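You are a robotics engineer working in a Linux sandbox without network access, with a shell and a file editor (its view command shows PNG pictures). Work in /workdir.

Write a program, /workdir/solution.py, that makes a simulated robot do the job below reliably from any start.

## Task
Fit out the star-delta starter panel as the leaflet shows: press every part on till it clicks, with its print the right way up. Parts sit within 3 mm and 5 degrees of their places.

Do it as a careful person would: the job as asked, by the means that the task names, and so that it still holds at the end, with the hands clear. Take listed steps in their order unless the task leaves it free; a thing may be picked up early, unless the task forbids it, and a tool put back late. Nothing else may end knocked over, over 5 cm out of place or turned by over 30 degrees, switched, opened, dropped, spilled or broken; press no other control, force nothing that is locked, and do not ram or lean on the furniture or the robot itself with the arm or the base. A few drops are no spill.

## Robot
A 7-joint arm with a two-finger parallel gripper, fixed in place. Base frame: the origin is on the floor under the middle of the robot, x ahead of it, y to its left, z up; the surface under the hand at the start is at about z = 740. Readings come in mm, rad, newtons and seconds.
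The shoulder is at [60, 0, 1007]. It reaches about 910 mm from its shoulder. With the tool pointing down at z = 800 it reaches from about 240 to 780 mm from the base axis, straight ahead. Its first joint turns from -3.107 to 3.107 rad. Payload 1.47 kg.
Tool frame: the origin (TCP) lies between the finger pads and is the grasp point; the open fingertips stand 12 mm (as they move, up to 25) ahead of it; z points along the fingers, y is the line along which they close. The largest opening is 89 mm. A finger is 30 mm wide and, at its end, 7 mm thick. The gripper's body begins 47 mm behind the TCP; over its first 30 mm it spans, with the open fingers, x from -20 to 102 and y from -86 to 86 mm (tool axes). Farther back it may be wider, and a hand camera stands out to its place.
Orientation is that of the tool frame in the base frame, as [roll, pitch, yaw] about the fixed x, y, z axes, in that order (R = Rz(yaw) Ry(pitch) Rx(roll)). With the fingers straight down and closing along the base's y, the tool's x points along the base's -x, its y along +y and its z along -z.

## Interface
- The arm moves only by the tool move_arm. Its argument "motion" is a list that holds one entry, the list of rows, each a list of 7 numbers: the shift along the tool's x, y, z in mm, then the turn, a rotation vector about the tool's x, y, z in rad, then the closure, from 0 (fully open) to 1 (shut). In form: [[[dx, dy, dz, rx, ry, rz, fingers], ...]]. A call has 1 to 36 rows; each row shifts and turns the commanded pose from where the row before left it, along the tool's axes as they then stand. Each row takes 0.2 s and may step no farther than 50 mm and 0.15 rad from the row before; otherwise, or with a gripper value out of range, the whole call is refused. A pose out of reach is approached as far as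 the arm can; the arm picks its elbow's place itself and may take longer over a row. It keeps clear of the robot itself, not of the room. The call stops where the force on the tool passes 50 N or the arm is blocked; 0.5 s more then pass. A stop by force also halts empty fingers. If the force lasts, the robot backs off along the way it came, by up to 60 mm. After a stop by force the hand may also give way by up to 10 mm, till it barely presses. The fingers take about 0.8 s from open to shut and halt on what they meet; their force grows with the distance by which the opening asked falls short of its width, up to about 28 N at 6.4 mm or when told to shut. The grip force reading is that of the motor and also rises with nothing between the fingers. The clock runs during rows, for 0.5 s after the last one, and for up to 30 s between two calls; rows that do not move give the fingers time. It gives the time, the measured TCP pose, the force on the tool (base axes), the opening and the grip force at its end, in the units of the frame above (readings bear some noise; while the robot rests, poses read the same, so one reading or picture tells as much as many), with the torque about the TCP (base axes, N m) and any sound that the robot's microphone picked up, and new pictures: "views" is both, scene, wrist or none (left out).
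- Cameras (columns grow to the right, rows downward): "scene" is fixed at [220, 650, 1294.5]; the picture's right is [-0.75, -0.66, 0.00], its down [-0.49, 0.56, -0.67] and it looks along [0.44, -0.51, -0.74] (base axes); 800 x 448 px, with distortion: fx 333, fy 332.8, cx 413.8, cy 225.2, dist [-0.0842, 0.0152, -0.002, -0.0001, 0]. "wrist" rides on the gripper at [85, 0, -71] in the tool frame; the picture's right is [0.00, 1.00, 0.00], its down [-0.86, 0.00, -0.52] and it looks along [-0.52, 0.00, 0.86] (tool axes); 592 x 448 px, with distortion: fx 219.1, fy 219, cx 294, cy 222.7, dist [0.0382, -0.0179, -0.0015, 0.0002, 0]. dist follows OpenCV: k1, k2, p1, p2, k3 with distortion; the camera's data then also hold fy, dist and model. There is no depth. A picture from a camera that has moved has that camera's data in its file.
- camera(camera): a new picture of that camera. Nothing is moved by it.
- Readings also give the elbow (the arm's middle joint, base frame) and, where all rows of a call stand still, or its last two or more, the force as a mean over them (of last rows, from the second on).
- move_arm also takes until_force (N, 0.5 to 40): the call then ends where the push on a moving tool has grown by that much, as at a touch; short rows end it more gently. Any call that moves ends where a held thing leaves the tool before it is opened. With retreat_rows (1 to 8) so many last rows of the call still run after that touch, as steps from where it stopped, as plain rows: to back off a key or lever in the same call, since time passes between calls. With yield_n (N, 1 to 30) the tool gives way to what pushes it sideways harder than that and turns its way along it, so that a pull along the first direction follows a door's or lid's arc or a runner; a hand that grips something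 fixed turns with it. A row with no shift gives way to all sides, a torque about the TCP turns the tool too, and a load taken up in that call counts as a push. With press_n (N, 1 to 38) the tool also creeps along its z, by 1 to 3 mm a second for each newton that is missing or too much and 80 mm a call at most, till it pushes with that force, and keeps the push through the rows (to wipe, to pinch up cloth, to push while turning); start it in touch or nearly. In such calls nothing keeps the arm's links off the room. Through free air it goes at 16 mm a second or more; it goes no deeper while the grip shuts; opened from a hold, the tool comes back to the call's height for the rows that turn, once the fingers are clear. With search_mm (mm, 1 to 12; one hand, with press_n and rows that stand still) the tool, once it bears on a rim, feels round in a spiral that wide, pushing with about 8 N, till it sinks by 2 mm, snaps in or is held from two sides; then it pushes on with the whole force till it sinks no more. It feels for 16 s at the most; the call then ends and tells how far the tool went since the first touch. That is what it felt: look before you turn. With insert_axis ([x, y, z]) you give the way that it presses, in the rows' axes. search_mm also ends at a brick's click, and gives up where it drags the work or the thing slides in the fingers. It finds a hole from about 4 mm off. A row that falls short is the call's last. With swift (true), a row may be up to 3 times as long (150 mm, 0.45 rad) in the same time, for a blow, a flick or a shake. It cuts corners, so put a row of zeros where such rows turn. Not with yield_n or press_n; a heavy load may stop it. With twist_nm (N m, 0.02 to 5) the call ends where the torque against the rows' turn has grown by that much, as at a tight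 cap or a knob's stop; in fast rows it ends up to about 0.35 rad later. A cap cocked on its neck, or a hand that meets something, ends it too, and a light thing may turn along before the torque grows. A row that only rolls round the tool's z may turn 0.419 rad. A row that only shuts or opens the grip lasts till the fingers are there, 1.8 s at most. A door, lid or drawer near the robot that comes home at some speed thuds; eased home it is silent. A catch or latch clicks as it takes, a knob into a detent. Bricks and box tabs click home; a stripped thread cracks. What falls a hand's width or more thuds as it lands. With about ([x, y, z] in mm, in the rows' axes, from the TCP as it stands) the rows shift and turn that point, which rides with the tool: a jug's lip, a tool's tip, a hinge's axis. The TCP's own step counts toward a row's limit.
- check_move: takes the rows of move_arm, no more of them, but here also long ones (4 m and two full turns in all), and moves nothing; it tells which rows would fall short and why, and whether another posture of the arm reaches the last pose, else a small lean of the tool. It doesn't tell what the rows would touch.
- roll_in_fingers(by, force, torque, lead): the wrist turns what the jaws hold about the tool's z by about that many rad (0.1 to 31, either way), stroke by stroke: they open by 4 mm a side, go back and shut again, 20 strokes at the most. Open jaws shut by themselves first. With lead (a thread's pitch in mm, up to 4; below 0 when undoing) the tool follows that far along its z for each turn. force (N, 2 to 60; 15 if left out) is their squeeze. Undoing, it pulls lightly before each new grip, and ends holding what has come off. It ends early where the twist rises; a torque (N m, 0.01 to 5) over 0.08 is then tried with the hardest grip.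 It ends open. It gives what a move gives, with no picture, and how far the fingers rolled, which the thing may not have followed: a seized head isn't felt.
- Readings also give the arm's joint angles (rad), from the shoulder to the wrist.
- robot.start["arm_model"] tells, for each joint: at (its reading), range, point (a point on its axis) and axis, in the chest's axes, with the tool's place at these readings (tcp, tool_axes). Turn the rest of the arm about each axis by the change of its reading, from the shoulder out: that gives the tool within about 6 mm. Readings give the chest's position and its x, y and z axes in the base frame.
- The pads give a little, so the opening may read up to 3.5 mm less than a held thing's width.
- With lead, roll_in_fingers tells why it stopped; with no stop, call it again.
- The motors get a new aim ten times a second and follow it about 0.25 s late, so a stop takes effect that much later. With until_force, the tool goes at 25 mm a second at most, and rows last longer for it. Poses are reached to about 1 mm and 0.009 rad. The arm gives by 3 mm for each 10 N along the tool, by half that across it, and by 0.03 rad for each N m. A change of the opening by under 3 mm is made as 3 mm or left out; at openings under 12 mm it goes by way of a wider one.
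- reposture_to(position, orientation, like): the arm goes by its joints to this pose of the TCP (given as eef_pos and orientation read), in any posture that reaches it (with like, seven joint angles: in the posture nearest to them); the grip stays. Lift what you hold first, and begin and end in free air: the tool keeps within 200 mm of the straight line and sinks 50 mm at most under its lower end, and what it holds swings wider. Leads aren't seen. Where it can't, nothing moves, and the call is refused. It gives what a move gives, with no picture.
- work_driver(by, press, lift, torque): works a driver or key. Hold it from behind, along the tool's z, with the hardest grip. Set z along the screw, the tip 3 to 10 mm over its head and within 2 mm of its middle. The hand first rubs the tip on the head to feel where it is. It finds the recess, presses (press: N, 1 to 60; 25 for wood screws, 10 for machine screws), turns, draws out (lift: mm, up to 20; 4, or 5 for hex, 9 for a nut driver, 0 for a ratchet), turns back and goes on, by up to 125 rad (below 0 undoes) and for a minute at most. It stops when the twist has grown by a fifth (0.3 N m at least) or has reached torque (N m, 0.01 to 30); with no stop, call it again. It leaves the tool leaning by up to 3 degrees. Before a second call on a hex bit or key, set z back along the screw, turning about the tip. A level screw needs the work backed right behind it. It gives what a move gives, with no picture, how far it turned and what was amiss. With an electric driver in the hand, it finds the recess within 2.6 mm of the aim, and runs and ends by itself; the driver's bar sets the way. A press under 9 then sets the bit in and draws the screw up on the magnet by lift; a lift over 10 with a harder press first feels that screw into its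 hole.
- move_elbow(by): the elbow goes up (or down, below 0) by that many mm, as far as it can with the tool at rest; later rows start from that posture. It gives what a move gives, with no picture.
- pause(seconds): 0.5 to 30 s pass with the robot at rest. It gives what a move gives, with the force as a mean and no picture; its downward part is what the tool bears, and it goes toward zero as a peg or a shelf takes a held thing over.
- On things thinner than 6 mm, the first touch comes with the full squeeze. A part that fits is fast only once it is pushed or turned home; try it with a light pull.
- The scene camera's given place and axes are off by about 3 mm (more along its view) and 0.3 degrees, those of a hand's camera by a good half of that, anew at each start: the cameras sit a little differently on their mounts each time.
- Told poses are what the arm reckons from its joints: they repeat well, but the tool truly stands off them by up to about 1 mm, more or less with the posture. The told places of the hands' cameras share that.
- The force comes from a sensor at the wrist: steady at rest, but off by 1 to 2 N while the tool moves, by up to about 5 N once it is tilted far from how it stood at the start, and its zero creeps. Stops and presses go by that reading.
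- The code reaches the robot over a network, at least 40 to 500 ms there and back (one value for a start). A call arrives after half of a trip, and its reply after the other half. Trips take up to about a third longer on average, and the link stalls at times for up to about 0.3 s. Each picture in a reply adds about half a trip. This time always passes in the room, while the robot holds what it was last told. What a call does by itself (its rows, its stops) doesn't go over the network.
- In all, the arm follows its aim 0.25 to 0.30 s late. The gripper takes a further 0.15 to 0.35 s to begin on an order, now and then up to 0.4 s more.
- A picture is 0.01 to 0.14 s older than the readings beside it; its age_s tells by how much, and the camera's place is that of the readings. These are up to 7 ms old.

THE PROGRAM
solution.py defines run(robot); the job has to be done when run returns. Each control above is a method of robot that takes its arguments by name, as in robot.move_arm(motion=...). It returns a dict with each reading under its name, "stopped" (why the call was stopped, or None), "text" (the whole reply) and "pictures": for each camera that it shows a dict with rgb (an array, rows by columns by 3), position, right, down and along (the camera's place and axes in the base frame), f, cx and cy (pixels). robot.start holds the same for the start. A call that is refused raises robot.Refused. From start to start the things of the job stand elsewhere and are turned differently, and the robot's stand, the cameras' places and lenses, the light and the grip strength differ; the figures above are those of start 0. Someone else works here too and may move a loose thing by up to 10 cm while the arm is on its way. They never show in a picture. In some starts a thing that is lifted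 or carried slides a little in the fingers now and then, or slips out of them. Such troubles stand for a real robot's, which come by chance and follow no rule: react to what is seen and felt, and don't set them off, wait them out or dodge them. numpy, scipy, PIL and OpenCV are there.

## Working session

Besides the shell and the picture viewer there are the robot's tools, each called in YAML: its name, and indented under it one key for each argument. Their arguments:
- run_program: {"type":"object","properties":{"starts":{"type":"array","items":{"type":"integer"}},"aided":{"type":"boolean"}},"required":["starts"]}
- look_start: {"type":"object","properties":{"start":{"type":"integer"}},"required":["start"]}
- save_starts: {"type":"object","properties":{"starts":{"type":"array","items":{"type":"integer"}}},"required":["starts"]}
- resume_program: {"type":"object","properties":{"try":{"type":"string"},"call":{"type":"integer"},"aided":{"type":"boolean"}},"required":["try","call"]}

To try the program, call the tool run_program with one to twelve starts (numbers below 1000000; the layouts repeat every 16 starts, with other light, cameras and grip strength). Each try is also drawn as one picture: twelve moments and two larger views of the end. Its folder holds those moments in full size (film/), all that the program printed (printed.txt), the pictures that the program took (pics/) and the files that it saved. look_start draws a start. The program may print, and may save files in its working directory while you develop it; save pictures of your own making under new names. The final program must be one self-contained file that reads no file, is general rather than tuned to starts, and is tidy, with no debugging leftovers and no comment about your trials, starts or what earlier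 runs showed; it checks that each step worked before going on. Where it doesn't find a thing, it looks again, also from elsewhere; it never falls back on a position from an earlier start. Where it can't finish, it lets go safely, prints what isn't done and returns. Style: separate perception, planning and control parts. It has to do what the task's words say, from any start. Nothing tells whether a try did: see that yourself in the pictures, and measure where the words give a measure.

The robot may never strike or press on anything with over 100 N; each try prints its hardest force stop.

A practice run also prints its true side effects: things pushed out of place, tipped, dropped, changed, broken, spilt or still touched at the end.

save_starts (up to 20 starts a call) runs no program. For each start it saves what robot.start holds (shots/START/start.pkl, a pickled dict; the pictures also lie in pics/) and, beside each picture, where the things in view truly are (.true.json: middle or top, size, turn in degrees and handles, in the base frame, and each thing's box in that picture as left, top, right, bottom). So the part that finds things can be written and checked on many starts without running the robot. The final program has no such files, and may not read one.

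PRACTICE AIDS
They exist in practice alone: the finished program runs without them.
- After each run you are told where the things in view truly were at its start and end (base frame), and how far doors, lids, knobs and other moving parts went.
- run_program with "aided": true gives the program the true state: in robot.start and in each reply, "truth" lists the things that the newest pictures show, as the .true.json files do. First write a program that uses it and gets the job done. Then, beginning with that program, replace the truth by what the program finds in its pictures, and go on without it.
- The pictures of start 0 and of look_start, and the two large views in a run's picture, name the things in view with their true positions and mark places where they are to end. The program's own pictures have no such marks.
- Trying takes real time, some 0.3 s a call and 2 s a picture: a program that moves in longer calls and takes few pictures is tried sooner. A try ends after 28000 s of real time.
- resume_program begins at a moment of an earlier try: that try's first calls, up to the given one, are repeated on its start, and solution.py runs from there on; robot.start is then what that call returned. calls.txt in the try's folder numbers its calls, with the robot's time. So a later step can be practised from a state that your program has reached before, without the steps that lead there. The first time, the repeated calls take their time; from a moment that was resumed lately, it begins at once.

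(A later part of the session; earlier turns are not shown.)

```bash
cd /workdir && cat src/70_fitter.py
```

```text
# ======================================================================
# Control: the job
# ======================================================================

MOVES_PER_PART = 20
LOW_HOVER = 18.0
CLIP_STROKE, PLUG_STROKE = 3.2, 6.8
BLOCKED_HEIGHT = 12.0
PRESS_FORCES = (14, 21, 28, 34, 38)


class Fitter:
    def __init__(self, robot):
        self.arm = Arm(robot)
        self.scene = Scene()
        self.planner = Planner(Chain(robot.start), self.scene)
        self.hold = None
        self.mishaps = 0
        self.rounds = itertools.count()

    @contextlib.contextmanager
    def trying(self):
        """Notes a mishap, or a computation that came to nothing, and goes on."""
        try:
            yield
        except (Mishap, ValueError, IndexError) as mishap:
            print(f"A step is given up: {mishap}.")
            self.mishaps += 1

    # ---- looking

    def look(self):
        picture = self.arm.picture()
        return self.scene.view(picture, self.arm.tool, self.arm.gap)

    def look_from(self, tools):
        views = []
        for tool in tools:
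            with contextlib.suppress(Mishap):
                self.travel(tool)
                views.append(self.look())
        return views

    def survey(self, round_index):
        return self.look_from(survey_poses(round_index, 1 if self.arm.tool[1, 3] > 0 else -1))

    def take_stock(self):
        """Finds the panel and the parts. Tells whether the panel was found."""
        for round_index in range(3):
            views = self.survey(round_index)
            if self.scene.find_fixtures(views):
                close = self.look_from(panel_lookouts(self.scene.panel, 170))
                self.scene.calibrate(views_of(self.scene.panel.pose[:3, 3], views) + close, views + close)
                self.scene.find_lost(views + close)
                if self.scene.lost:
                    self.scene.find_lost(self.survey(round_index + 1) + views + close)
                return True
        return False

    def look_round(self, point):
        """Looks at a place from all sides, for parts that have come to lie there or have been knocked away."""
        self.arm.opening = FULL_OPENING
        tools = [self.planner.vantage(tool) for tool in lookouts(point, next(self.rounds))]
        views = self.look_from([tool for tool in tools if tool is not None][::1 if self.arm.joints[6] > 0 else -1])
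        if views:
            self.scene.find_near(point, views)

    def search(self, wanted):
        """Looks for lost parts where they were last seen, and for the wanted one all over the bench."""
        for part in self.scene.lost:
            if part.pose is None and part.last_seen is not None:
                point, part.last_seen = part.last_seen, None
                self.look_round(point)
        for round_index in (1, 2, 0):
            if wanted.pose is None:
                self.arm.opening = FULL_OPENING
                views = self.survey(round_index)
                self.scene.find_lost(views)
                for point in self.scene.odd_places(views):
                    if wanted.pose is None:
                        self.look_round(point)

    def start_afresh(self):
        """Finds all loose parts anew."""
        self.arm.opening = FULL_OPENING
        views = self.survey(next(self.rounds))
        for part in self.scene.loose:
            part.forget()
        self.scene.find_lost(views)

    # ---- moving

    def go(self, goals, **options):
        """A move of the arm, after which a held part has to be still there."""
        arrived = self.arm.move(goals, **options)
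        self.check_hold()
        return arrived

    def travel(self, goal):
        """Brings the tool to a pose through free air, and takes a picture there."""
        arm, planner = self.arm, self.planner
        space = planner.airspace(self.hold, (arm.opening, round(arm.gap)))
        route = self.hold and planner.low_route(arm.joints, goal, space) or planner.route(arm.joints, goal, space)
        if route is None:
            raise Mishap("there is no free way")
        poses, joints = route
        arrived = self.go(poses, rest=2, picture=True)
        if arm.reply["stopped"]:
            self.rise(30)
            raise Mishap("the arm was stopped")
        if not arrived or np.abs(arm.joints - joints).max() > 0.5:
            lift, joints = planner.swing(arm.joints, goal, space)
            if joints is not None:
                self.rise(lift)
                if arm.swing(raised(goal, lift), joints) or arrived:
                    self.check_hold()
                    arrived = self.go([goal], rest=2, picture=True)
        if not arrived:
            raise Mishap("a pose is out of reach")

    def rise(self, height):
        if height > 0:
            self.go([raised(self.arm.aim, height)], step=30)

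    def lift(self):
        """Raises the held part till it is free for travel."""
        self.rise(self.planner.headroom(self.hold, self.arm.aim))

    def bring_over(self, tool):
        """Carries the held part to just above where a tool pose would have it. Gives that height."""
        height = max(self.planner.headroom(self.hold, tool), 1.5 * LOW_HOVER)
        self.travel(raised(tool, height))
        return height

    def height_over(self, tool):
        return self.arm.tool[2, 3] - tool[2, 3]

    def lower(self, goal, force, step=5.0, picture=False):
        """Goes gently to a pose, till the tool meets a force. Gives the height by which it stayed above the pose."""
        self.go([goal], step=step, rest=1, picture=picture, until_force=force)
        return self.height_over(goal)

    def check_hold(self):
        """Notes when the held part has left the fingers, or when they have come to hold it elsewhere."""
        arm, hold = self.arm, self.hold
        if hold is None or abs(arm.gap - hold.width) < 3:
            return
        arm.move([], rest=4)
        if arm.gap > 5:
            hold.width, hold.mounts = round(arm.gap), False
            hold.opening = min(hold.width + 2 * FINGER_PLAY, FULL_OPENING)
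            return
        self.hold = None
        hold.part.pose = arm.tool @ inverse(hold.frame)
        hold.part.forget()
        self.rise(BENCH_Z + 170 - arm.tool[2, 3])
        raise Mishap(f"the {hold.part.name} slipped out")

    def let_go(self):
        hold, self.hold = self.hold, None
        self.arm.set_opening(hold.opening)

    # ---- taking a part

    def pick(self, part):
        """Grips the part, or one that is in its way."""
        hold = self.planner.next_hold(part)
        if hold is None:
            part.forget()
            raise Mishap(f"there is no way to take the {part.name}")
        if self.hover(hold):
            self.grip(hold)

    def hover(self, hold):
        """Looks at a part from above the planned hold. Tells whether that plan still stands."""
        part, scene = hold.part, self.scene
        planned, lost = part.pose @ hold.frame, len(scene.lost)
        self.arm.opening = hold.opening
        with self.planner.shunning(planned):
            self.travel(backed(planned, HOVER))
        view = self.look()
        scene.review(view, part)
        if len(scene.lost) > lost:
            raise Mishap("a part is no longer where it was")
        if hold.mounts and part.lettering:
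            if scene.read_print(view, part):
                return False
            if part.print_votes < CLEAR_PRINT and not self.planner.is_shunned(planned[None]).any():
                self.planner.shun(planned)
                return False
        return displacement(part.shape, part.pose, planned @ inverse(hold.frame)) < 12 \
            and self.planner.is_clear(hold, part.pose)

    def grip(self, hold):
        """Comes down on a part, shuts the fingers, and checks how it sits in them."""
        arm, part = self.arm, hold.part
        tool = part.pose @ hold.frame
        arm.move([backed(tool, HOVER - 10)])
        if self.lower(tool, 8) < 2.5:
            arm.set_opening(0, picture=True)
            if abs(arm.gap - hold.width) < (3 if hold.square else 0.3 * hold.width):
                if self.confirm_grip(hold) or self.planner.is_shunned(tool[None]).any():
                    self.hold = hold
                    return
            arm.set_opening(hold.opening)
        self.planner.shun(tool)
        arm.move([backed(tool, HOVER)], step=30)
        raise Mishap(f"the fingers missed the {part.name}")

    def confirm_grip(self, hold):
        """Notes how the part sits in the shut fingers. Tells whether the picture shows it there."""
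        view, part = self.look(), hold.part
        frame = self.scene.refit(view, part)
        if frame is not None and displacement(part.shape, part.pose, frame) > SAME_PLACE:
            part.pose = frame
        hold.settle(view.tool, self.arm.gap)
        part.pose = view.tool @ inverse(hold.frame)
        hold.landmarks = Landmarks(view, part, self.scene.obstacles(without=part))
        return frame is not None

    def inspect_hold(self):
        """Takes a picture, and follows any slide of the part in the fingers."""
        view, hold = self.look(), self.hold
        view.expect(self.scene.obstacles(without=hold.part))
        slide = hold.landmarks.follow(view, 1.2 if hold.mounts else 2.5)
        if slide is not None:
            hold.frame = hold.frame @ inverse(slide)
        hold.part.pose = view.tool @ inverse(hold.frame)
        return view

    # ---- putting it down

    def set_down(self, insist=False):
        """Puts the held part on a free spot of the bench."""
        hold = self.hold
        self.inspect_hold()
        place = self.planner.place_for(hold)
        if place is None:
            raise Mishap(f"there is no room for the {hold.part.name}")
        planned = place @ hold.frame
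        with self.planner.shunning(planned):
            height = self.bring_over(planned)
            self.inspect_hold()
            tool = place @ hold.frame
            if turn_angle(tool, planned) > 0.08 or not self.planner.is_clear(hold, place):
                if not insist and not np.allclose(tool, planned):
                    return
            self.go([raised(tool, height)])
            if self.lower(raised(tool, 10), 5) > 3 and not insist:
                self.lift()
                raise Mishap(f"something is under the {hold.part.name}")
        self.lower(raised(tool, -12), 2.5, 1.5)
        hold.part.pose = resting(hold.part.shape, place[:3, :3], carry(place, hold.part.shape.middle))
        self.let_go()
        self.rise(HOVER)

    def free_hand(self):
        """Lets go of a held part: on a free spot, or else gently on what is below it."""
        for insist in (False, False, True):
            with self.trying():
                if self.hold:
                    self.set_down(insist)
        with self.trying():
            if self.hold:
                self.lower(raised(self.arm.aim, BENCH_Z - self.arm.aim[2, 3]), 4)
                self.hold.part.forget()
                self.let_go()
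                self.rise(HOVER)

    # ---- mounting it

    def line_up(self):
        """Looks at the held part and its seat together. Gives the tool's pose at the seat, if the hold will do."""
        view, hold = self.inspect_hold(), self.hold
        if self.scene.read_print(view, hold.part):
            hold.frame, hold.mounts = HALF_TURN @ hold.frame, False
        if hold.mounts and hold.for_mounting and self.planner.is_clear(hold, hold.part.place):
            return self.scene.place_as_seen(view, hold.part) @ hold.frame
        return None

    def insert(self):
        """Brings the held part to its seat and presses it on. If that fails, it is still in the hand."""
        hold, part = self.hold, self.hold.part
        with self.planner.shunning(part.place @ hold.frame):
            height = self.bring_over(part.place @ hold.frame)
        tool = self.line_up()
        if tool is not None:
            self.go([raised(tool, height - 3)])
        for jam_force in (21, 28, 28):
            if tool is None:
                break
            self.lower(raised(tool, LOW_HOVER), 6, picture=True)
            tool = self.line_up()
            if tool is None:
                break
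            self.arm.clicks = 0
            if self.height_over(tool) < LOW_HOVER + 5:
                self.go([raised(tool, max(LOW_HOVER - 4, self.height_over(tool) - 4))], step=8, rest=1)
            if self.fasten(tool, jam_force):
                return
            self.go([raised(self.arm.aim, LOW_HOVER)], step=6)
        self.lift()

    def fasten(self, tool, jam_force):
        """Lowers the held part into its seat and presses it home. Tells whether it did, and then lets go.

        tool is the pose that ends at the seat. A part that fell into its seat may have clicked already.
        """
        part, heard = self.hold.part, self.arm.clicks > 0
        self.lower(raised(tool, -6), 4, 2.5)
        if self.height_over(tool) > BLOCKED_HEIGHT:
            self.lift()
            for other in self.scene.lost:
                other.last_seen = part.place[:3, 3]
            raise Mishap(f"something lies on the seat of the {part.name}")
        clicked = self.press_home(part, tool, jam_force) or heard and self.height_over(tool) < CLIP_STROKE
        if not clicked and not (part.plugged and self.height_over(tool) < PLUG_STROKE):
            return False
        self.let_go()
        part.pose = part.place
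        part.mounted = clicked or self.press_top(part, tool)
        self.arm.clicks = 0
        self.rise(HOVER + 15)
        if not part.mounted:
            part.forget()
            raise Mishap(f"the {part.name} did not click")
        part.berth = 0.3
        return True

    def press_home(self, part, tool, jam_force):
        """Presses ever harder, giving way to the sides, and tells whether it clicked.

        tool is the pose that ends at the seat. More than a stroke above it the part is jammed,
        and gets jam_force at most.
        """
        arm, clicks = self.arm, self.arm.clicks
        stroke = PLUG_STROKE if part.plugged else CLIP_STROKE
        arm.press(8, yield_n=1)
        if self.hold and arm.clicks == clicks and self.height_over(tool) > stroke:
            arm.press(10, search_mm=4)
        for force in PRESS_FORCES:
            height = self.height_over(tool)
            if arm.clicks > clicks or height > stroke and force > jam_force:
                break
            if self.hold and part.plugged and height < -2:
                break
            self.straighten(tool, part.place[:3, 3])
            arm.press(force, yield_n=2)
        arm.ease_off()
        if arm.clicks > clicks:
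            return True
        self.check_hold()
        return False

    def straighten(self, tool, pivot):
        """Takes out the lean that the tool has got against a pose, by a turn about a point."""
        lean = np.cross(self.arm.tool[:3, 2], tool[:3, 2])
        if np.linalg.norm(lean) > 0.012:
            self.arm.nudge(turned_about(self.arm.aim, pivot, lean))

    def press_top(self, part, grip):
        """Presses a plug-in part that stands in its socket with the fingertips, on the rim of its top."""
        gap = part.width - 18
        tool = part.place @ pointing_down((0, 0, part.rim_height + tip_reach(gap)),
                                          np.pi * (grip[:3, 0] @ part.place[:3, 0] < 0))
        self.rise(12 - self.height_over(tool))
        self.arm.opening = gap
        self.go([raised(tool, 12)], rest=5)
        self.lower(raised(tool, -3), 4, 2.5)
        return self.press_home(part, tool, 28)

    # ---- the steps

    def advance(self, part):
        """Takes one part up: to mount it, or to put it down where it serves the given part better."""
        self.pick(part)
        hold = self.hold
        if hold is None or hold.mounts and part.in_seat and self.fasten(part.place @ hold.frame, 21):
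            return
        self.lift()
        if hold.mounts:
            self.insert()

    def mount(self, part):
        """Works on a part till it is mounted, or can't be found, or has had its share of tries."""
        self.mishaps = 0
        for _ in range(MOVES_PER_PART):
            if part.mounted:
                break
            with self.trying():
                if self.mishaps >= 4:
                    self.mishaps = 0
                    self.start_afresh()
                self.search(part)
                if part.pose is None:
                    break
                self.advance(part)
            self.free_hand()

    def fetch_cornered_parts(self):
        """Moves the parts that the hand could not get at once the panel is full."""
        for part in self.scene.parts:
            for _ in range(3):
                with self.trying():
                    self.search(part)
                    if part.pose is None or not self.planner.would_be_cut_off(part):
                        break
                    hold = self.planner.hold_to_move(part, part.middle)
                    if hold and self.hover(hold):
                        self.grip(hold)
                        self.lift()
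                self.free_hand()

    def fit_out(self):
        """Does the job step by step, as far as it can, and gives what is left undone."""
        if not self.take_stock():
            return ["the panel was not found"]
        self.fetch_cornered_parts()
        for _, step in itertools.groupby(self.scene.parts, lambda part: part.step):
            parts = list(step)
            for part in parts + parts:
                self.mount(part)
            if not all(part.mounted for part in parts):
                break
        self.arm.opening = FULL_OPENING
        faults = self.scene.faults(self.look_from(panel_lookouts(self.scene.panel, 230)))
        return [f"the {part.name} {faults.get(part, 'is not mounted')}"
                for part in self.scene.parts if part in faults or not part.mounted]


def run(robot):
    undone = Fitter(robot).fit_out()
    print(f"Not done: {'; '.join(undone)}." if undone else "All parts are mounted.")
```

```bash
cd /workdir && cat dev/tail.py
```

```text
# ---------------- DEV TAIL (logging only) ----------------
import pickle as _pk, time as _tm, traceback as _tb, builtins as _bi, os as _os
np.set_printoptions(precision=2,suppress=True,linewidth=200)
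class _G: f=None; n=0; t=0; ev=[]; T0=0
def _log(*a): _bi.print(f'#{_G.n} {_G.t:.0f}s',*a,file=_G.f,flush=True)
def print(*a):
    _log('PRINT',*a)
    if str(a[0]).startswith(('All','Not')): _bi.print(*a)
def _six(T): return np.r_[T[:3,3],np.degrees(turn_vector(T))]
class _Rob:
    def __init__(s,r):
        s.r=r; s.start=r.start; s.Refused=r.Refused; s.out=open('replies.pkl','wb'); _pk.dump(('start',{},r.start),s.out)
    def __getattr__(s,name):
        def call(**k):
            try: r=getattr(s.r,name)(**k)
            except s.r.Refused as e: _log('REFUSED',name,e); _pk.dump((name,k,str(e)),s.out); s.out.flush(); raise
            _G.n+=1; _G.t=r.get('time_s',_G.t); q=dict(r); q['n']=_G.n; q['pictures']={c:{a:b for a,b in p.items() if a!='rgb'} for c,p in r.get('pictures',{}).items()}
            _pk.dump((name,k,q),s.out); s.out.flush()
            keys=('truth','stops so far','time_s','eef_pos','orientation','ft_force','mean force','moment','finger_gap','grasp_force','joint angles','elbow','chest','joints allow','picture','wrist','scene')
            ex=[l[:110] for l in r['text'].split('\n') if l and not l.startswith(keys)]
            _log('   ',name[:4],len(k.get('motion',[[]])[0]),{a:b for a,b in k.items() if a in('until_force','press_n','search_mm')} or '',r.get('eef_pos'),'F',r.get('ft_force'),'g',r.get('finger_gap'),*ex)
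            return r
        return call
def _wrap(cls,name,before=None,after=None):
    f=getattr(cls,name)
    def g(s,*a,**k):
        b=before(s,*a,**k) if before else None; r=f(s,*a,**k)
        if after: after(s,b,r,*a,**k)
        return r
    setattr(cls,name,g)
_tilt=lambda T:int(round(np.degrees(np.arccos(np.clip(-T[2,2],-1,1)))))
def _ev(*a): _pk.dump((_G.n,*a),_G.evf); _G.evf.flush()
_wrap(Fitter,'hover',lambda s,h:_log('TAKE',h.part.name,'MOUNT' if h.mounts else f'up{h.up}','w',h.width,'axis',np.abs(h.frame[:3,1]).argmax(),'tilt',_tilt(h.part.pose@h.frame),'at',h.part.middle.round()),lambda s,b,r,h:r or _log('REPLAN'))
_wrap(Fitter,'set_down',lambda s,*a:_log('SETDOWN',s.hold.part.name,*a))
_wrap(Fitter,'insert',lambda s:_log('INSERT',s.hold.part.name))
_wrap(Fitter,'press_top',lambda s,*a:_log('PRESSTOP'))
_wrap(Fitter,'start_afresh',lambda s,*a:_log('AFRESH'))
_wrap(Fitter,'look_round',lambda s,p:_log('ROUND',p.round()))
_wrap(Fitter,'survey',lambda s,r:_log('SURVEY',r))
_wrap(Fitter,'fasten',lambda s,*a:s.hold.part.in_seat and s.height_over(a[0])<10 and _log('INSEAT',s.arm.clicks))
_wrap(Part,'forget',lambda s:_log('FORGET',s.name))
_ff=find_fallen
def find_fallen(shape,point,known,views):
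    T,q=_ff(shape,point,known,views); p=[p for p in _G.fit.scene.parts if p.shape is shape][0]; c=carry(T,shape.middle)
    _log('FALLEN',p.name,'%.2f'%q,c.round(),T[2,:3].round(2),'panel',carry(inverse(_G.fit.scene.panel.pose),c).round(),len(views)); _ev('fallen',_G.fit.scene.parts.index(p),T,q,point,len(views)); return T,q
def _init(s,*a): _G.fit=s
_wrap(Fitter,'__init__',_init)
_ins=Fitter.insert
class _D: on=False; done=set(); rng=None
def _insert(s):
    h=s.hold; p=h.part; r=_D.rng
    if _D.on and p not in _D.done:
        _D.done.add(p); u=r.random()
        if u<0.7:
            P=s.scene.panel.pose; low=u<0.1; T=p.place@h.frame
            if low: s.travel(raised(T,HOVER)); s.lower(raised(T,r.uniform(14,45)),6); way=np.zeros(3)
            else:
                T=shift(*(carry(P,np.r_[r.uniform(-150,150),r.uniform(-105,105),0])-p.place[:3,3])*(1,1,0))@T; T=raised(T,BENCH_Z+(135 if p.step>2 else 105)-p.place[2,3])
                s.travel(T); a=r.uniform(0,6.3); way=r.uniform(0,50)*np.r_[np.cos(a),np.sin(a),0]
            _log('DROP',p.name,'low' if low else carry(inverse(P),T[:3,3]).round(),way.round())
            s.arm.opening=min(h.width+8,89); s.arm.move([shift(*way)@s.arm.aim],step=18,rest=2); s.arm.opening=0; s.arm.move([],rest=5); s.check_hold()
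    return _ins(s)
Fitter.insert=_insert
_wrap(Arm,'nudge',None,lambda s,b,r,*a:_P.rows.append('N'))
class _P: rows=[]; tool=None
def _pb(s,part,tool,*a): _P.rows=['touch %.1f'%s.height_over(tool)]; _P.tool=tool
_wrap(Arm,'press',None,lambda s,b,r,f,**k:_P.rows.append('%s%d:%.1f'%('S' if 'search_mm' in k else '',f,s.tool[2,3]-_P.tool[2,3])))
_wrap(Fitter,'press_home',_pb,lambda s,b,r,part,tool,*a,**k:(_log('PRESSED',s.hold.part.name if s.hold else 'top',r,*_P.rows,'off',(inverse(s.scene.panel.pose)[:3,:3]@(s.arm.tool-tool)[:3,3]).round(1),np.degrees(inverse(s.scene.panel.pose)[:3,:3]@turn_vector(s.arm.tool@inverse(tool))).round(1)),_ev('pressed',r,tool,s.arm.tool)))
_wrap(Fitter,'take_stock',None,lambda s,b,r:(_log('STOCK mount',_six(s.scene.mount),'panel',_six(s.scene.panel.pose),'lost',[p.name for p in s.scene.lost]),_ev('stock',s.scene.mount,s.scene.panel.pose,[p.pose for p in s.scene.parts],[s.scene.bench.shape.size,s.scene.bench.pose,s.scene.leaflet[0].pose])))
_wrap(Scene,'find_lost',lambda s,v:list(s.lost),lambda s,b,r,v:(len(b)<9 and _log('FIND',[(p.name,None if p.pose is None else (p.middle.round().tolist(),p.pose[2,:3].round(1).tolist())) for p in b]),_ev('find',[(p.pose,p.mounted) for p in s.parts],[p in b for p in s.parts],len(v))))
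class _F: last=None; rows=[]
_fw=fit_widely
def fit_widely(*a):
    r=_fw(*a); _F.last=r; return r
def _rfb(s,view,part): _F.last=None; return part.pose
def _rf(s,T,r,view,p):
    _ev('refit',s.parts.index(p),T,_F.last,r)
    if _F.last is None: _F.rows.append((p,p.name+' hidden',0)); return
    d=displacement(p.shape,T,_F.last[0]); _F.rows.append((p,'%s q%.2f d%.1f%s'%(p.name,_F.last[1],d,'' if r is not None else ' BAD'),r is None or d>5))
_wrap(Scene,'refit',_rfb,_rf)
def _rv(s,b,r,view,target):
    _log('REVIEW',*[t+(' GONE' if p.pose is None else '')+';' for p,t,odd in _F.rows if odd or p is target]); _F.rows=[]; _ev('review',[(p.pose,p.mounted) for p in s.parts])
_wrap(Scene,'review',lambda s,v,p:_F.rows.clear(),_rv)
_wrap(Hold,'settle',lambda s,*a:s.frame,lambda s,b,r,*a:(_log('GRIP',_F.rows[-1][1],'err',_six(inverse(b)@s.frame)[[0,2,4]].round(1)),_ev('grip',s.part.name,s.frame)))
_wrap(Landmarks,'follow',None,lambda s,b,r,view,tol:r is not None and (_log('SLID',_six(r)[[0,2,4]].round(1),len(s.points)),_ev('slid',r)))
_wrap(Scene,'place_as_seen',None,lambda s,b,r,view,part:(_log('HOST',_six(inverse(part.place)@r)),_ev('host',s.parts.index(part),r)))
_wrap(Scene,'read_print',lambda s,v,p:(p.print_votes,p.pose),lambda s,b,r,v,p:p.lettering and (_log('INK',p.name,'%.2f'%((-1 if r else 1)*p.print_votes-b[0]),'FLIP' if r else ''),_ev('ink',s.parts.index(p),b[1])))
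_wrap(Planner,'swing',None,lambda s,b,r,joints,*a:_log('SWING',r[0],None if r[1] is None else r[1]-joints))
_run=run
def run(robot):
    _G.f=open('log.txt','w'); _G.evf=open('events.pkl','wb'); _G.T0=_tm.time(); _D.on='truth' in robot.start; _D.rng=np.random.default_rng(int(_tm.time()*1e3)%99991)
    try: _run(_Rob(robot))
    except Exception: _log(_tb.format_exc()); _bi.print(_tb.format_exc()[-600:])
    _log('END real %.0f cpu %.0f'%(_tm.time()-_G.T0,_tm.process_time()))
```

```bash
cd /workdir && cat src/42_room.py src/44_grasps.py
```

```text
# ======================================================================
# Planning: clearance
# ======================================================================

AMPLE = 12.0
TRAVEL_CLEARANCE = 20.0
ROBOT_FOOT = Thing("robot's foot", Shape([box(WHITE, 130, 130, (0, 340))], edge_step=200),
                   shift(*SHOULDER[:2], BENCH_Z), 15)


def box_gaps(offsets, axes, halves, other_axes, other_halves):
    """The gaps between pairs of boxes, by the best separating plane; below zero where they overlap."""
    crossed = np.cross(axes[:, :, None], other_axes[:, None] + 1e-4).reshape(-1, 9, 3)
    normals = np.concatenate([axes, other_axes, unit(crossed)], 1)
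    extent = sum(np.abs(normals @ rows.transpose(0, 2, 1)) @ sizes[..., None]
                 for rows, sizes in ((axes, halves), (other_axes, other_halves)))
    return (np.abs(normals @ offsets[..., None]) - extent).max(1)[:, 0]


class Room:
    """Things to keep clear of, as boxes that are grown by the things' berths."""

    def __init__(self, things):
        self.middles = np.concatenate([carry(thing.pose, thing.shape.boxes.mean(1)) for thing in things])
        self.axes = np.array([thing.pose[:3, :3].T for thing in things for _ in thing.shape.boxes])
        self.halves = np.concatenate([(thing.shape.solid_high - thing.shape.solid_low) / 2 + thing.berth
                                      for thing in things])

    def distances(self, points):
        """From each point to each box."""
        levels = (self.axes @ self.middles[..., None]).ravel()
        local = np.abs(np.float32(points) @ np.float32(self.axes.reshape(-1, 3).T) - np.float32(levels))
        outside = np.maximum(local - np.float32(self.halves.ravel()), 0) ** 2
        return np.sqrt(outside[..., 0::3] + outside[..., 1::3] + outside[..., 2::3])

    def clearance(self, frames, boxes, enough=AMPLE):
        """For each pose of a body made of boxes: its gap to the room, if less than enough."""
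        halves = (boxes[:, 1] - boxes[:, 0]) / 2
        axes = frames[:, :3, :3].transpose(0, 2, 1)
        middles = boxes.mean(1) @ axes + frames[:, None, :3, 3]
        frame, own, other = np.nonzero(self.distances(middles) < enough + np.linalg.norm(halves, axis=1)[:, None])
        gaps = np.full(len(frames), enough, float)
        if len(frame):
            np.minimum.at(gaps, frame, box_gaps(middles[frame, own] - self.middles[other], axes[frame],
                                                halves[own], self.axes[other], self.halves[other]))
        return gaps

    def clearance_above(self, tools, boxes):
        """For each tool pose: the hand's gap to the room on the way down to it, where that way slants."""
        gaps, slanting = np.full(len(tools), AMPLE), np.abs(tools[:, 2, 1]) > 0.05
        for height in (12, 25, 45) if slanting.any() else ():
            gaps[slanting] = np.minimum(gaps[slanting], self.clearance(backed(tools[slanting], height), boxes))
        return gaps

    def arm_clearance(self, tools, joint_points):
        """For each posture: the gap from the wrist and the forearm to the room and the bench."""
        elbows, wrists = joint_points[:, 3], joint_points[:, 5]
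        balls = np.stack([tools[:, :3, 3] - back * tools[:, :3, 2] for back in (195, 245)]
                         + [wrists + share * (elbows - wrists) for share in np.linspace(0, 1, 6)], 1)
        radii = np.array([46, 50, 62, 62, 62, 62, 66, 70])
        return (np.minimum(self.distances(balls).min(2), balls[..., 2] - BENCH_Z) - radii).min(1)


class Airspace(Room):
    """The room over a floor, for the travel of a body: pairs of a pose in the tool frame and boxes."""

    def __init__(self, things, body, floor):
        super().__init__(things)
        self.body, self.floor = body, floor

    def heights(self, tools):
        """For each tool pose: how far the body is over the floor."""
        return np.min([bottoms(tools @ frame, boxes) for frame, boxes in self.body], 0) - self.floor

    def gaps(self, tools):
        """For each tool pose: the body's gap to the things and the floor, if less than enough for travel."""
        return np.min([self.heights(tools),
                       *(self.clearance(tools @ frame, boxes, TRAVEL_CLEARANCE) for frame, boxes in self.body)], 0)

    def headroom(self, tools):
        """For each tool pose: by how much it has to rise to be just free for travel; endless if no height will do."""
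        lifts, tight = TRAVEL_CLEARANCE + 0.1 - self.heights(tools), np.arange(len(tools))
        for _ in range(20):
            tight = tight[self.gaps(raised(tools[tight], lifts[tight])) < TRAVEL_CLEARANCE]
            if len(tight) == 0:
                break
            lifts[tight] += 7
        lifts[tight] = np.inf
        return lifts


def bottoms(frames, boxes):
    """For each pose of a body made of boxes: the height of its lowest corner."""
    ups = frames[:, 2, :3]
    lowest = ups @ boxes.mean(1).T - np.abs(ups) @ (boxes[:, 1] - boxes[:, 0]).T / 2
    return lowest.min(1) + frames[:, 2, 3]


# ======================================================================
# Planning: ways to hold a part
# ======================================================================

FINGER_PLAY = 6.0
WIDEST_HOLD = 81.0
MOST_TILT = np.radians(62)
TIP_CLEARANCE = 2.0
WEIGHT_PER_VOLUME = 1.7e-5
PAD_FRICTION = 40.0


@dataclass
class Grasps:
    """Holds with one width and one direction: tool poses in the part's frame, and how poor each is."""
    frames: np.ndarray
    width: float
    costs: np.ndarray

    @property
    def opening(self):
        return min(self.width + 2 * FINGER_PLAY, FULL_OPENING)

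    def only(self, chosen):
        return Grasps(self.frames[chosen], self.width, self.costs[chosen])


def mounting_grasps(part):
    """From straight above, in the middle or with the pads aside to miss a close neighbour."""
    height = part.tip_height + 0.7 + tip_reach(part.width)
    for heading in (0, np.pi):
        frames = np.array([pointing_down((aside, 0, height), heading) for aside in (0, 8.5, -8.5)])
        yield Grasps(frames, part.width, np.array([0.0, 0.3, 0.3]))


def pad_grasps(shape, axis, rotation):
    """All holds of a shape with the tool so turned in its frame that the fingers close along an axis."""
    step = 2.0
    points, enter, leave = shape.columns(axis, step)
    xs, zs = points @ rotation[:, 0], points @ rotation[:, 2]
    middles = np.arange(xs.min(), xs.max(), step)[:, None]
    tips = np.arange(zs.min() + 6, zs.min() + 54, step)[:, None]
    pad_x, pad_z = np.abs(xs - middles) < PAD_HALF_WIDTH - 1.5, (zs < tips - 1) & (zs > tips - PAD_LENGTH + 3)
    near_x, near_z = np.abs(xs - middles) < PAD_HALF_WIDTH + 3.5, zs < tips + 3.5
    for low, high in np.unique(np.c_[enter, leave], axis=0):
        face = np.float64((enter == low) & (leave == high))
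        wider = np.float64((enter < low) | (leave > high))
        count, sum_x, sum_z, squares = ((pad_x * face * term) @ pad_z.T for term in (1, xs, zs, xs ** 2 + zs ** 2))
        across, deep = np.nonzero((count * step ** 2 >= 60) & ((near_x * wider) @ near_z.T == 0))
        if high - low > WIDEST_HOLD or len(across) == 0:
            continue
        count, sum_x, sum_z, squares = (term[across, deep] for term in (count, sum_x, sum_z, squares))
        touch = np.c_[sum_x, sum_z] / count[:, None]
        spread = np.sqrt(squares / count - (touch ** 2).sum(1))
        lever = np.linalg.norm(touch - shape.centroid @ rotation[:, [0, 2]], axis=1)
        twist = WEIGHT_PER_VOLUME * shape.volumes.sum() * lever / (PAD_FRICTION * spread)
        costs = 2.5 * twist + 8 / np.sqrt(count * step ** 2) + 0.03 * max(0.0, high - low - 70) + 0.4 * (axis == 2)
        frames = np.tile(pose(rotation), (len(costs), 1, 1))
        frames[:, :3, 3] = (middles[across] * rotation[:, 0] + (tips[deep] - tip_reach(high - low)) * rotation[:, 2]
                            + (low + high) / 2 * np.eye(3)[axis])
        yield Grasps(frames, float(high - low), costs)


def moving_grasps(shape, ups):
    """Holds that leave the hand clear of the bench while the shape rests with any of these directions up."""
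    ups = np.array(ups)
    for axis in np.flatnonzero(np.abs(ups).max(0) < 0.62):
        closing, first = np.eye(3)[axis], np.eye(3)[axis - 1]
        for angle, side in itertools.product(np.radians(np.arange(0, 360, 10)), (1, -1)):
            ahead = turn(closing * angle)[:3, :3] @ first
            tilts = np.arccos(np.clip(-ups @ ahead, -1, 1))
            if tilts.max() > MOST_TILT:
                continue
            rotation = np.column_stack([np.cross(side * closing, ahead), side * closing, ahead])
            for grasps in pad_grasps(shape, axis, rotation):
                rests = [resting(shape, facing_up(up), (0, 0)) for up in ups]
                heights = [bottoms(rest @ grasps.frames, hand_boxes(grasps.width)) for rest in rests]
                grasps.costs += 0.3 * ((tilts / MOST_TILT) ** 4).sum()
                grasps = thinned(grasps.only(np.min(heights, 0) > BENCH_Z + TIP_CLEARANCE))
                if len(grasps.costs):
                    yield grasps


def skewed(families, shape, up, angle):
    """The holds turned about the upward direction, so that the pads take the shape by two corners."""
    for grasps in families:
        frames = shift(*2 * up) @ turned_about(grasps.frames, shape.middle, up * angle)
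        closing = frames[0, :3, 1]
        span = shape.corners @ closing
        frames[:, :3, 3] += np.outer((span.min() + span.max()) / 2 - frames[:, :3, 3] @ closing, closing)
        if np.ptp(span) < WIDEST_HOLD:
            yield Grasps(frames, round(float(np.ptp(span)), 1), grasps.costs)


def thinned(grasps, spacing=6.0):
    """The best hold of each small cell."""
    order = np.argsort(grasps.costs)
    _, firsts = np.unique(np.floor(grasps.frames[order, :3, 3] / spacing), axis=0, return_index=True)
    return grasps.only(order[firsts])
```

```bash
cd /workdir && cat src/46_planner.py src/48_lookouts.py
```

```text
# ======================================================================
# Planning: where to take a part, where to put it, and the way there
# ======================================================================

HOVER = 85.0
LONGEST_STRETCH = 644.0
JOINT_MARGINS = np.array([0.2, 0.15, 0.2, 0.12, 0.2, 0.15, 0.2])
# The empty hand passes over any part that may have been moved. A part is carried low, so that it can't fall far.
STRAY_HEIGHT, CARRY_HEIGHT = 60.0, 12.0
EDGE_MARGIN = 110.0
KEEP_OFF = 170.0
LONGEST_DROP = 10.0
WORKING_RADII = (290.0, 660.0)
# The directions of a part that may end upward when it is put down, best first.
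RESTS = ([Z], [X, -X], [Y, -Y, -Z])
# Detours: by how much the hand rises first, and how far it is then drawn in toward the robot.
DETOURS = ((0, 0), (30, 0), (60, 0), (100, 0), (150, 0), (100, 0.35), (150, 0.7), (200, 1))
# Low ways: how closely the tool keeps to an even arc round the robot, and how far that arc bulges for its length.
LOW_WAYS = ((1, 0), (1, 0.15), (1, -0.15), (1, 0.35), (0.5, 0), (0, 0))


@dataclass
class Hold:
    """A part and the tool's pose in its frame.

    up is the part's direction that is to be up when it is put down, away from the point keep_off.
    """
    part: Part
    frame: np.ndarray
    width: float
    opening: float
    up: np.ndarray = None
    keep_off: np.ndarray = None
    mounts: bool = False
    landmarks: Landmarks = None

    def settle(self, tool, gap):
        """Takes on the tool's pose once the fingers have shut. Flat pads square and centre the part."""
        error = inverse(self.part.pose @ self.frame) @ tool
        if self.square:
            error = shift(error[0, 3], 0, error[2, 3]) @ turn(Y * turn_vector(error))
        else:
            self.width = round(gap)
        self.frame = self.frame @ error

    @property
    def square(self):
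        """Whether the pads lie flat on two faces."""
        return np.abs(self.frame[:3, 1]).max() > 0.99

    @property
    def for_mounting(self):
        """Whether the fingers come from the part's top, as they have to for pressing it on."""
        return (self.frame[2, 2] < -np.cos(0.1) and abs(self.frame[1, 1]) > 0.9
                and abs(self.width - self.part.width) < 1
                and abs(self.frame[2, 3] - tip_reach(self.width) - self.part.tip_height) < 6)


def crowding(gaps):
    return np.where(gaps < 0, np.inf, 0.9 * (1 - np.maximum(gaps, 0) / AMPLE) ** 2)


class Planner:
    def __init__(self, chain, scene):
        self.chain, self.scene = chain, scene
        self.failures = []

    def room(self, without=None):
        return Room([ROBOT_FOOT, *self.scene.obstacles(without)])

    def airspace(self, hold, openings):
        """The room for the travel of the hand with a hold, or else of the empty hand at some openings."""
        if hold is None:
            boxes = np.concatenate([hand_boxes(opening) for opening in openings])
            return Airspace([ROBOT_FOOT, *self.scene.obstacles()], [(np.eye(4), boxes)], BENCH_Z + STRAY_HEIGHT)
        body = [(np.eye(4), hand_boxes(hold.width)), (inverse(hold.frame), hold.part.shape.boxes)]
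        return Airspace([ROBOT_FOOT, *self.scene.obstacles(hold.part)], body, BENCH_Z + CARRY_HEIGHT)

    def headroom(self, hold, tool):
        """How far above a tool pose a held part is free for travel."""
        lift = self.airspace(hold, ()).headroom(tool[None])[0]
        return lift if np.isfinite(lift) else HOVER

    def future(self, without):
        """The other parts as they will stand on the panel."""
        return [Thing(part.name, part.shape, part.place) for part in self.scene.parts
                if part is not without and part.host is self.scene.panel]

    def shun(self, tool):
        """Notes a tool pose at which something went wrong, so that others are preferred."""
        self.failures.append(tool)

    @contextlib.contextmanager
    def shunning(self, tool):
        """Shuns a tool pose if a mishap comes about on the way to it."""
        try:
            yield
        except Mishap:
            self.shun(tool)
            raise

    def is_shunned(self, tools):
        """For each pose: how often something went wrong there."""
        counts = np.zeros(len(tools))
        for failure in self.failures:
            counts += ((np.linalg.norm((tools - failure)[:, :3, 3], axis=1) < 30)
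                       & ((tools * failure)[:, :3, :3].sum((1, 2)) > 2.8))
        return counts

    def strain(self, tools, room):
        """How awkward it is for the arm to come down to each pose; endless where it can't."""
        above, met = self.chain.plain_postures(backed(tools, HOVER))
        joints, also_met = self.chain.solve(tools, above, 10)
        costs, able = np.zeros(len(tools)), met & also_met & (np.abs(joints - above).max(1) < 0.7)
        for postures in (above, joints):
            places, points, _ = self.chain.place(postures)
            margin = (np.minimum(postures - self.chain.low, self.chain.high - postures) - JOINT_MARGINS).min(1)
            stretch = np.linalg.norm(points[:, 5] - SHOULDER, axis=1)
            gaps = room.arm_clearance(places, points)
            able &= (margin > 0) & (stretch < LONGEST_STRETCH) & (gaps > 5)
            costs += (0.4 * np.maximum(0.5 - margin, 0) + np.maximum(stretch - 610, 0) / 120
                      + np.maximum(35 - gaps, 0) / 100 + 0.1 * np.abs(postures[:, 2]))
        return np.where(able, costs + self.is_shunned(tools), np.inf)

    @staticmethod
    def hand_costs(tools, hold, room):
        """How crowded the hand is at each pose, both open and shut, and on a slanting way to it."""
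        gaps = np.minimum(*(room.clearance(tools, hand_boxes(gap)) for gap in (hold.width, hold.opening)))
        return crowding(np.minimum(gaps, room.clearance_above(tools, hand_boxes(hold.opening))))

    def picks(self, part, place, families, room):
        """The best hold of each family that the arm can take on the part at a place, as (cost, hold), best first."""
        itself = Room([Thing("", part.shape, place, 0)])
        found = []
        for grasps in families:
            tools = place @ grasps.frames
            costs = grasps.costs + self.hand_costs(tools, grasps, room)
            for height in (0, 12, 28) if np.abs(place[2, :3]).max() < 0.99 else (0,):
                costs[itself.clearance(backed(tools, height), hand_boxes(grasps.opening), 3) < 1.5] = np.inf
            costs[bottoms(tools, hand_boxes(grasps.width)) < BENCH_Z + 1] = np.inf
            if np.isfinite(costs.min()):
                found.append((costs.min(), Hold(part, grasps.frames[costs.argmin()], grasps.width, grasps.opening)))
        if not found:
            return []
        strains = self.strain(np.array([place @ hold.frame for _, hold in found]), room)
        return sorted(((cost + strain, hold) for (cost, hold), strain in zip(found, strains) if np.isfinite(strain)),
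                      key=lambda pick: pick[0])

    def seat_grasps(self, part, room):
        """The mounting holds, with the costs that they have at the part's seat."""
        for grasps in mounting_grasps(part):
            tools = part.place @ grasps.frames
            gaps = np.minimum(*(room.clearance(tools, hand_boxes(gap)) for gap in (grasps.width, grasps.opening)))
            grasps.costs += 0.2 * crowding(gaps) + self.strain(tools, room)
            yield grasps

    def next_picks(self, part, place, room):
        """The picks that get on with a part at a place: to mount it if it stands, else to stand it up."""
        if place[2, 2] > 0.98:
            return self.picks(part, place, self.seat_grasps(part, room), room)
        return self.picks(part, place, moving_grasps(part.shape, [place[2, :3], Z]), room)

    def inset(self, points):
        """How far points lie inside the bench's edge."""
        bench = self.scene.bench
        return (bench.shape.most - np.abs(carry(inverse(bench.pose), points)))[:, :2].min(1)

    def free_spots(self, near, room, count=24):
        """Roomy places on the bench, those near a point first."""
        bench = self.scene.bench
        points = carry(bench.pose, mesh(*(spaced(60 - half, half - 60, 20) for half in bench.shape.most[:2]), (5,)))
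        points = points[(radius_of(points) > WORKING_RADII[0]) & (radius_of(points) < WORKING_RADII[1])]
        merit = np.minimum(room.distances(points).min(1), 85) - 0.04 * np.linalg.norm(points - near, axis=1)
        merit -= 0.6 * np.maximum(EDGE_MARGIN - self.inset(points), 0)
        for failure in self.failures:
            merit -= 40 * (np.linalg.norm(points[:, :2] - failure[:2, 3], axis=1) < 70)
        spots = []
        while len(spots) < count and np.isfinite(merit.max()):
            spots.append(points[merit.argmax()])
            merit[np.linalg.norm(points - spots[-1], axis=1) < 35] = -np.inf
        return spots

    def put(self, hold):
        """The cost of the best place to put a held part down, and that place; endless if it is a dead end.

        A part that is moved out of its turn keeps off a point, and off the room that the other parts will need.
        """
        part, rotation = hold.part, facing_up(hold.up)
        room = self.room(without=part)
        spots = self.free_spots(part.middle, room)
        if hold.keep_off is not None:
            room = Room([ROBOT_FOOT, *self.scene.obstacles(part), *self.future(part)])
            spots = [spot for spot in self.free_spots(part.middle, room, 40)
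                     if np.linalg.norm(spot - hold.keep_off) > KEEP_OFF]
        turns = [turn(Z * angle)[:3, :3] @ rotation for angle in np.radians(np.arange(0, 360, 22.5))]
        places = np.array([resting(part.shape, each, spot) for spot in spots for each in turns]).reshape(-1, 4, 4)
        drop = max(0.0, BENCH_Z + 1 - bottoms(places[:1] @ hold.frame, hand_boxes(hold.width)).min(initial=np.inf))
        places = raised(places, drop)
        tools = places @ hold.frame
        way = np.linalg.norm(places[:, :3, 3] - part.middle, axis=1)
        way += np.linalg.norm(places[:, :3, 3] - self.scene.panel.pose[:3, 3], axis=1)
        way += 6 * np.maximum(EDGE_MARGIN - self.inset(places[:, :3, 3]), 0)
        costs = (self.hand_costs(tools, hold, room) + way / 1500
                 + crowding((room.clearance(places, part.shape.boxes, 3 * AMPLE + 4) - 4) / 3))
        order = np.argsort(costs)[:min(80, np.isfinite(costs).sum())]
        if len(order) == 0 or drop > LONGEST_DROP:
            return np.inf, None
        costs, places = costs[order] + self.strain(tools[order], room), places[order]
        order = np.argsort(costs)[:min(8, np.isfinite(costs).sum())]
        for index in order:
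            if hold.up[2] < -0.5 or self.next_picks(part, raised(places[index], -drop), room):
                return costs[index], places[index]
        return np.inf, places[order[0]] if len(order) else None

    def place_for(self, hold):
        """Where to put a part that is in the hand: the planned way up, or else as it has come to sit."""
        toward_wrist = -hold.frame[:3, 2]
        sides = sorted(itertools.chain(*RESTS), key=lambda side: -side @ toward_wrist)
        for hold.up in (hold.up, *sides[:2], toward_wrist):
            _, place = self.put(hold)
            if place is not None:
                return place
        return None

    def hold_to_move(self, part, keep_off=None):
        """A hold by which the part can be stood up, or else be brought to a better place."""
        room, now = self.room(without=part), part.pose[2, :3]
        same = np.round(now) if np.abs(now).max() > 0.98 else None
        tiers = [[(up, moving_grasps(part.shape, [now, up])) for up in ups] for ups in RESTS]
        if same is not None:
            tiers.append([(same, skewed(moving_grasps(part.shape, [now]), part.shape, now, angle))
                          for angle in (0.3, -0.3)])
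        for tier in tiers:
            plans = []
            for up, families in tier:
                for cost, hold in self.picks(part, part.pose, families, room):
                    if len(plans) >= 3 or plans and cost + 0.4 > min(total for total, _ in plans):
                        break
                    hold.up, hold.keep_off = up, keep_off
                    put_cost, _ = self.put(hold)
                    if np.isfinite(put_cost):
                        plans.append((cost + put_cost, hold))
            if plans:
                return min(plans, key=lambda plan: plan[0])[1]
        return None

    def next_hold(self, part):
        """The hold that gets on with a part: to mount it, to move it, or to move another out of its way."""
        for other in self.scene.loose:
            if other is not part and self.scene.panel.spans(other.middle) and not other.in_seat:
                hold = self.hold_to_move(other, self.scene.panel.pose[:3, 3])
                if hold is not None:
                    return hold
        for _, hold in self.next_picks(part, part.pose, self.room(without=part)) if part.upright else []:
            hold.up, hold.mounts = Z, True
            return hold
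        ways = {other: np.linalg.norm(other.middle - part.middle) for other in self.scene.loose if other is not part}
        holds = itertools.chain([self.hold_to_move(part)], (self.hold_to_move(other, part.middle) for other
                                                            in sorted(ways, key=ways.get) if ways[other] < KEEP_OFF - 10))
        return next((hold for hold in holds if hold is not None), None)

    def would_be_cut_off(self, part):
        """Whether the hand could no longer get at a part once the panel is full."""
        room = Room([ROBOT_FOOT, self.scene.panel, *self.future(part)])
        return not (self.next_picks(part, part.pose, room)
                    or self.picks(part, part.pose, moving_grasps(part.shape, [part.pose[2, :3]]), room))

    def is_clear(self, hold, place):
        """Whether there is room for the hand while it holds the part at a place."""
        tool = (place @ hold.frame)[None]
        return (np.isfinite(self.hand_costs(tool, hold, self.room(without=hold.part))[0])
                and bottoms(tool, hand_boxes(hold.width))[0] > BENCH_Z + 0.5)

    def vantage(self, tool):
        """A pose to look from: this one, or one so far toward the robot that it is free and within reach."""
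        room, bearing = self.room(), bearing_of(tool[:3, 3])
        tools = np.array([shift(-way * np.cos(bearing), -way * np.sin(bearing)) @ tool for way in range(0, 400, 40)])
        joints, able = self.chain.plain_postures(tools)
        places, points, _ = self.chain.place(joints)
        able &= np.linalg.norm(points[:, 5] - SHOULDER, axis=1) < LONGEST_STRETCH - 15
        able &= np.minimum(room.clearance(tools, hand_boxes(FULL_OPENING), 30), room.arm_clearance(places, points)) > 25
        return tools[able.argmax()] if able.any() else None

    def low_route(self, joints, goal, space):
        """Tool poses that lead to a goal, low and well inside the bench's edge; and the posture to be taken there."""
        end, met = self.chain.plain_postures(goal[None])
        postures = self._postures([joints, end[0]], 0.5)
        arc = self.chain.place(postures)[0]
        ends, count = arc[[0, -1], :3, 3], len(arc)
        bearings, radii = np.linspace(*bearing_of(ends), count), np.linspace(*radius_of(ends), count)
        bulges = np.linalg.norm(ends[1] - ends[0]) * np.sin(np.linspace(0, np.pi, count))
        options = []
        for pull, bulge in LOW_WAYS if met[0] else ():
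            even = SHOULDER[:2] + (radii + bulge * bulges)[:, None] * np.c_[np.cos(bearings), np.sin(bearings)]
            tools = arc.copy()
            tools[:, :2, 3] += pull * (even - arc[:, :2, 3])
            heights = tools[:, 2, 3] + space.headroom(tools)
            if not np.isfinite(heights).all():
                continue
            heights[[0, -1]] = np.maximum(heights[[0, -1]], ends[:, 2])
            ramp = -12.0 * np.maximum(np.abs(np.arange(-14, 15)) - 1, 0)
            tools[:, 2, 3] = ndimage.grey_dilation(heights, structure=ramp, mode="nearest")
            if self._can_follow(tools, postures, space):
                bounces = 1.5 * (space.heights(tools) + CARRY_HEIGHT)
                options.append(((np.exp(-self.inset(tools[:, :3, 3]) / bounces) + bounces / 3000).sum(), tools))
        if not options:
            return None
        tools = min(options, key=lambda option: option[0])[1]
        return [*tools[:-1:2], tools[-1], goal], end[0]

    def route(self, joints, goal, space):
        """Tool poses that lead to a goal along a line of postures; and the posture to be taken there."""
        end, met = self.chain.plain_postures(goal[None])
        if not met[0]:
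            return None
        ends = np.array([joints, end[0]])
        tools = self.chain.place(ends)[0]
        hubs = np.array([[0, -0.25, 0, 1.75, 0, 1.6, 0.0]] * 2)
        hubs[:, 0], hubs[:, 6] = bearing_of(tools[:, :3, 3]), ends[:, 6]
        options = []
        for lift, share in DETOURS:
            tops = self.chain.solve(raised(tools, lift), ends, 12)[0]
            knots = [tops[0], *(tops + share * (hubs - tops)), tops[1]]
            gap = self._least_gap(knots, space)
            options.append((gap, [ends[0], *knots, ends[1]]))
            if gap >= TRAVEL_CLEARANCE:
                break
        gap, knots = max(options, key=lambda option: option[0])
        return ([*self.chain.place(self._postures(knots, 1))[0][1:-1], goal], end[0]) if gap > 0 else None

    def swing(self, joints, goal, space):
        """For going to a goal by the joints: how far to rise first, and the posture that far above the goal."""
        tool = self.chain.place(joints[None])[0]
        for lift in (0, 25, 50, 100, 160):
            start, able = self.chain.solve(raised(tool, lift), joints[None], 12)
            end, met = self.chain.plain_postures(raised(goal[None], lift))
            if able[0] and met[0] and self._least_gap(np.linspace(start[0], end[0], 4), space) > 8:
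                return lift, end[0]
        return 0, None

    def _can_follow(self, tools, postures, space):
        """Whether the arm can take a row of poses smoothly, near these postures and clear of the room."""
        postures, met = self.chain.solve(tools, postures, 12)
        places, points, _ = self.chain.place(postures)
        return (met.all() and np.abs(np.diff(postures, axis=0)).max() < 0.25
                and np.linalg.norm(points[:, 5] - SHOULDER, axis=1).max() < LONGEST_STRETCH
                and space.arm_clearance(places, points).min() > 12)

    def _least_gap(self, knots, space):
        """The least gap of the hand and the arm on the way through some postures."""
        places, points, _ = self.chain.place(np.concatenate([self._postures(knots, 0.5), knots]))
        return min(space.gaps(places).min(), space.arm_clearance(places, points).min())

    def _postures(self, knots, rows):
        """Postures on straight lines through the knots, about so many rows of motion apart."""
        fine = np.concatenate([np.linspace(*pair, 16) for pair in itertools.pairwise(knots)])
        tools = self.chain.place(fine)[0]
        steps = [max(np.linalg.norm((first - second)[:3, 3]) / 40, turn_angle(first, second) / 0.125)
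                 for first, second in itertools.pairwise(tools)]
        lengths = np.r_[0, np.cumsum(steps)]
        marks = np.linspace(0, lengths[-1], int(lengths[-1] / rows) + 2)
        return np.column_stack([np.interp(marks, lengths, column) for column in fine.T])


# ======================================================================
# Planning: where to look from
# ======================================================================

def survey_poses(round_index, side):
    """Two arcs of tool poses high over the bench, begun on the left (1) or right (-1). Each round differs."""
    bearings = side * np.radians(np.arange(90, -91, -30) + (0, 15, -12)[round_index % 3])
    inner, outer = (((400, 0.0), (560, 0.49)), ((320, -0.1), (620, 0.55)), ((450, -0.2), (520, 0.7)))[round_index % 3]
    return [pointing_down((SHOULDER[0] + radius * np.cos(bearing), radius * np.sin(bearing), BENCH_Z + 300),
                          bearing, tilt)
            for (radius, tilt), arc in ((inner, bearings), (outer, bearings[::-1])) for bearing in arc]


def panel_lookouts(panel, height):
    """Tool poses over the panel, turned both ways as for mounting."""
    return [panel.pose @ pointing_down((x, y, height), heading)
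            for heading, places in ((0, ((-70, -50), (50, 30))), (np.pi, ((70, -50), (-50, 30)))) for x, y in places]


def lookouts(point, round_index):
    """Tool poses from which the camera sees the bench round a point, from four sides. Each round differs."""
    twist, height = ((0, 200), (0.35, 170), (-0.35, 230))[round_index % 3]
    bearing, radius = bearing_of(point), max(radius_of(point), 300)
    middle = np.array([SHOULDER[0] + radius * np.cos(bearing), radius * np.sin(bearing), BENCH_Z + height])
    return [pointing_down(middle, bearing + twist + side) @ shift(x=40) for side in (-2.3, -0.8, 0.8, 2.3)]
```

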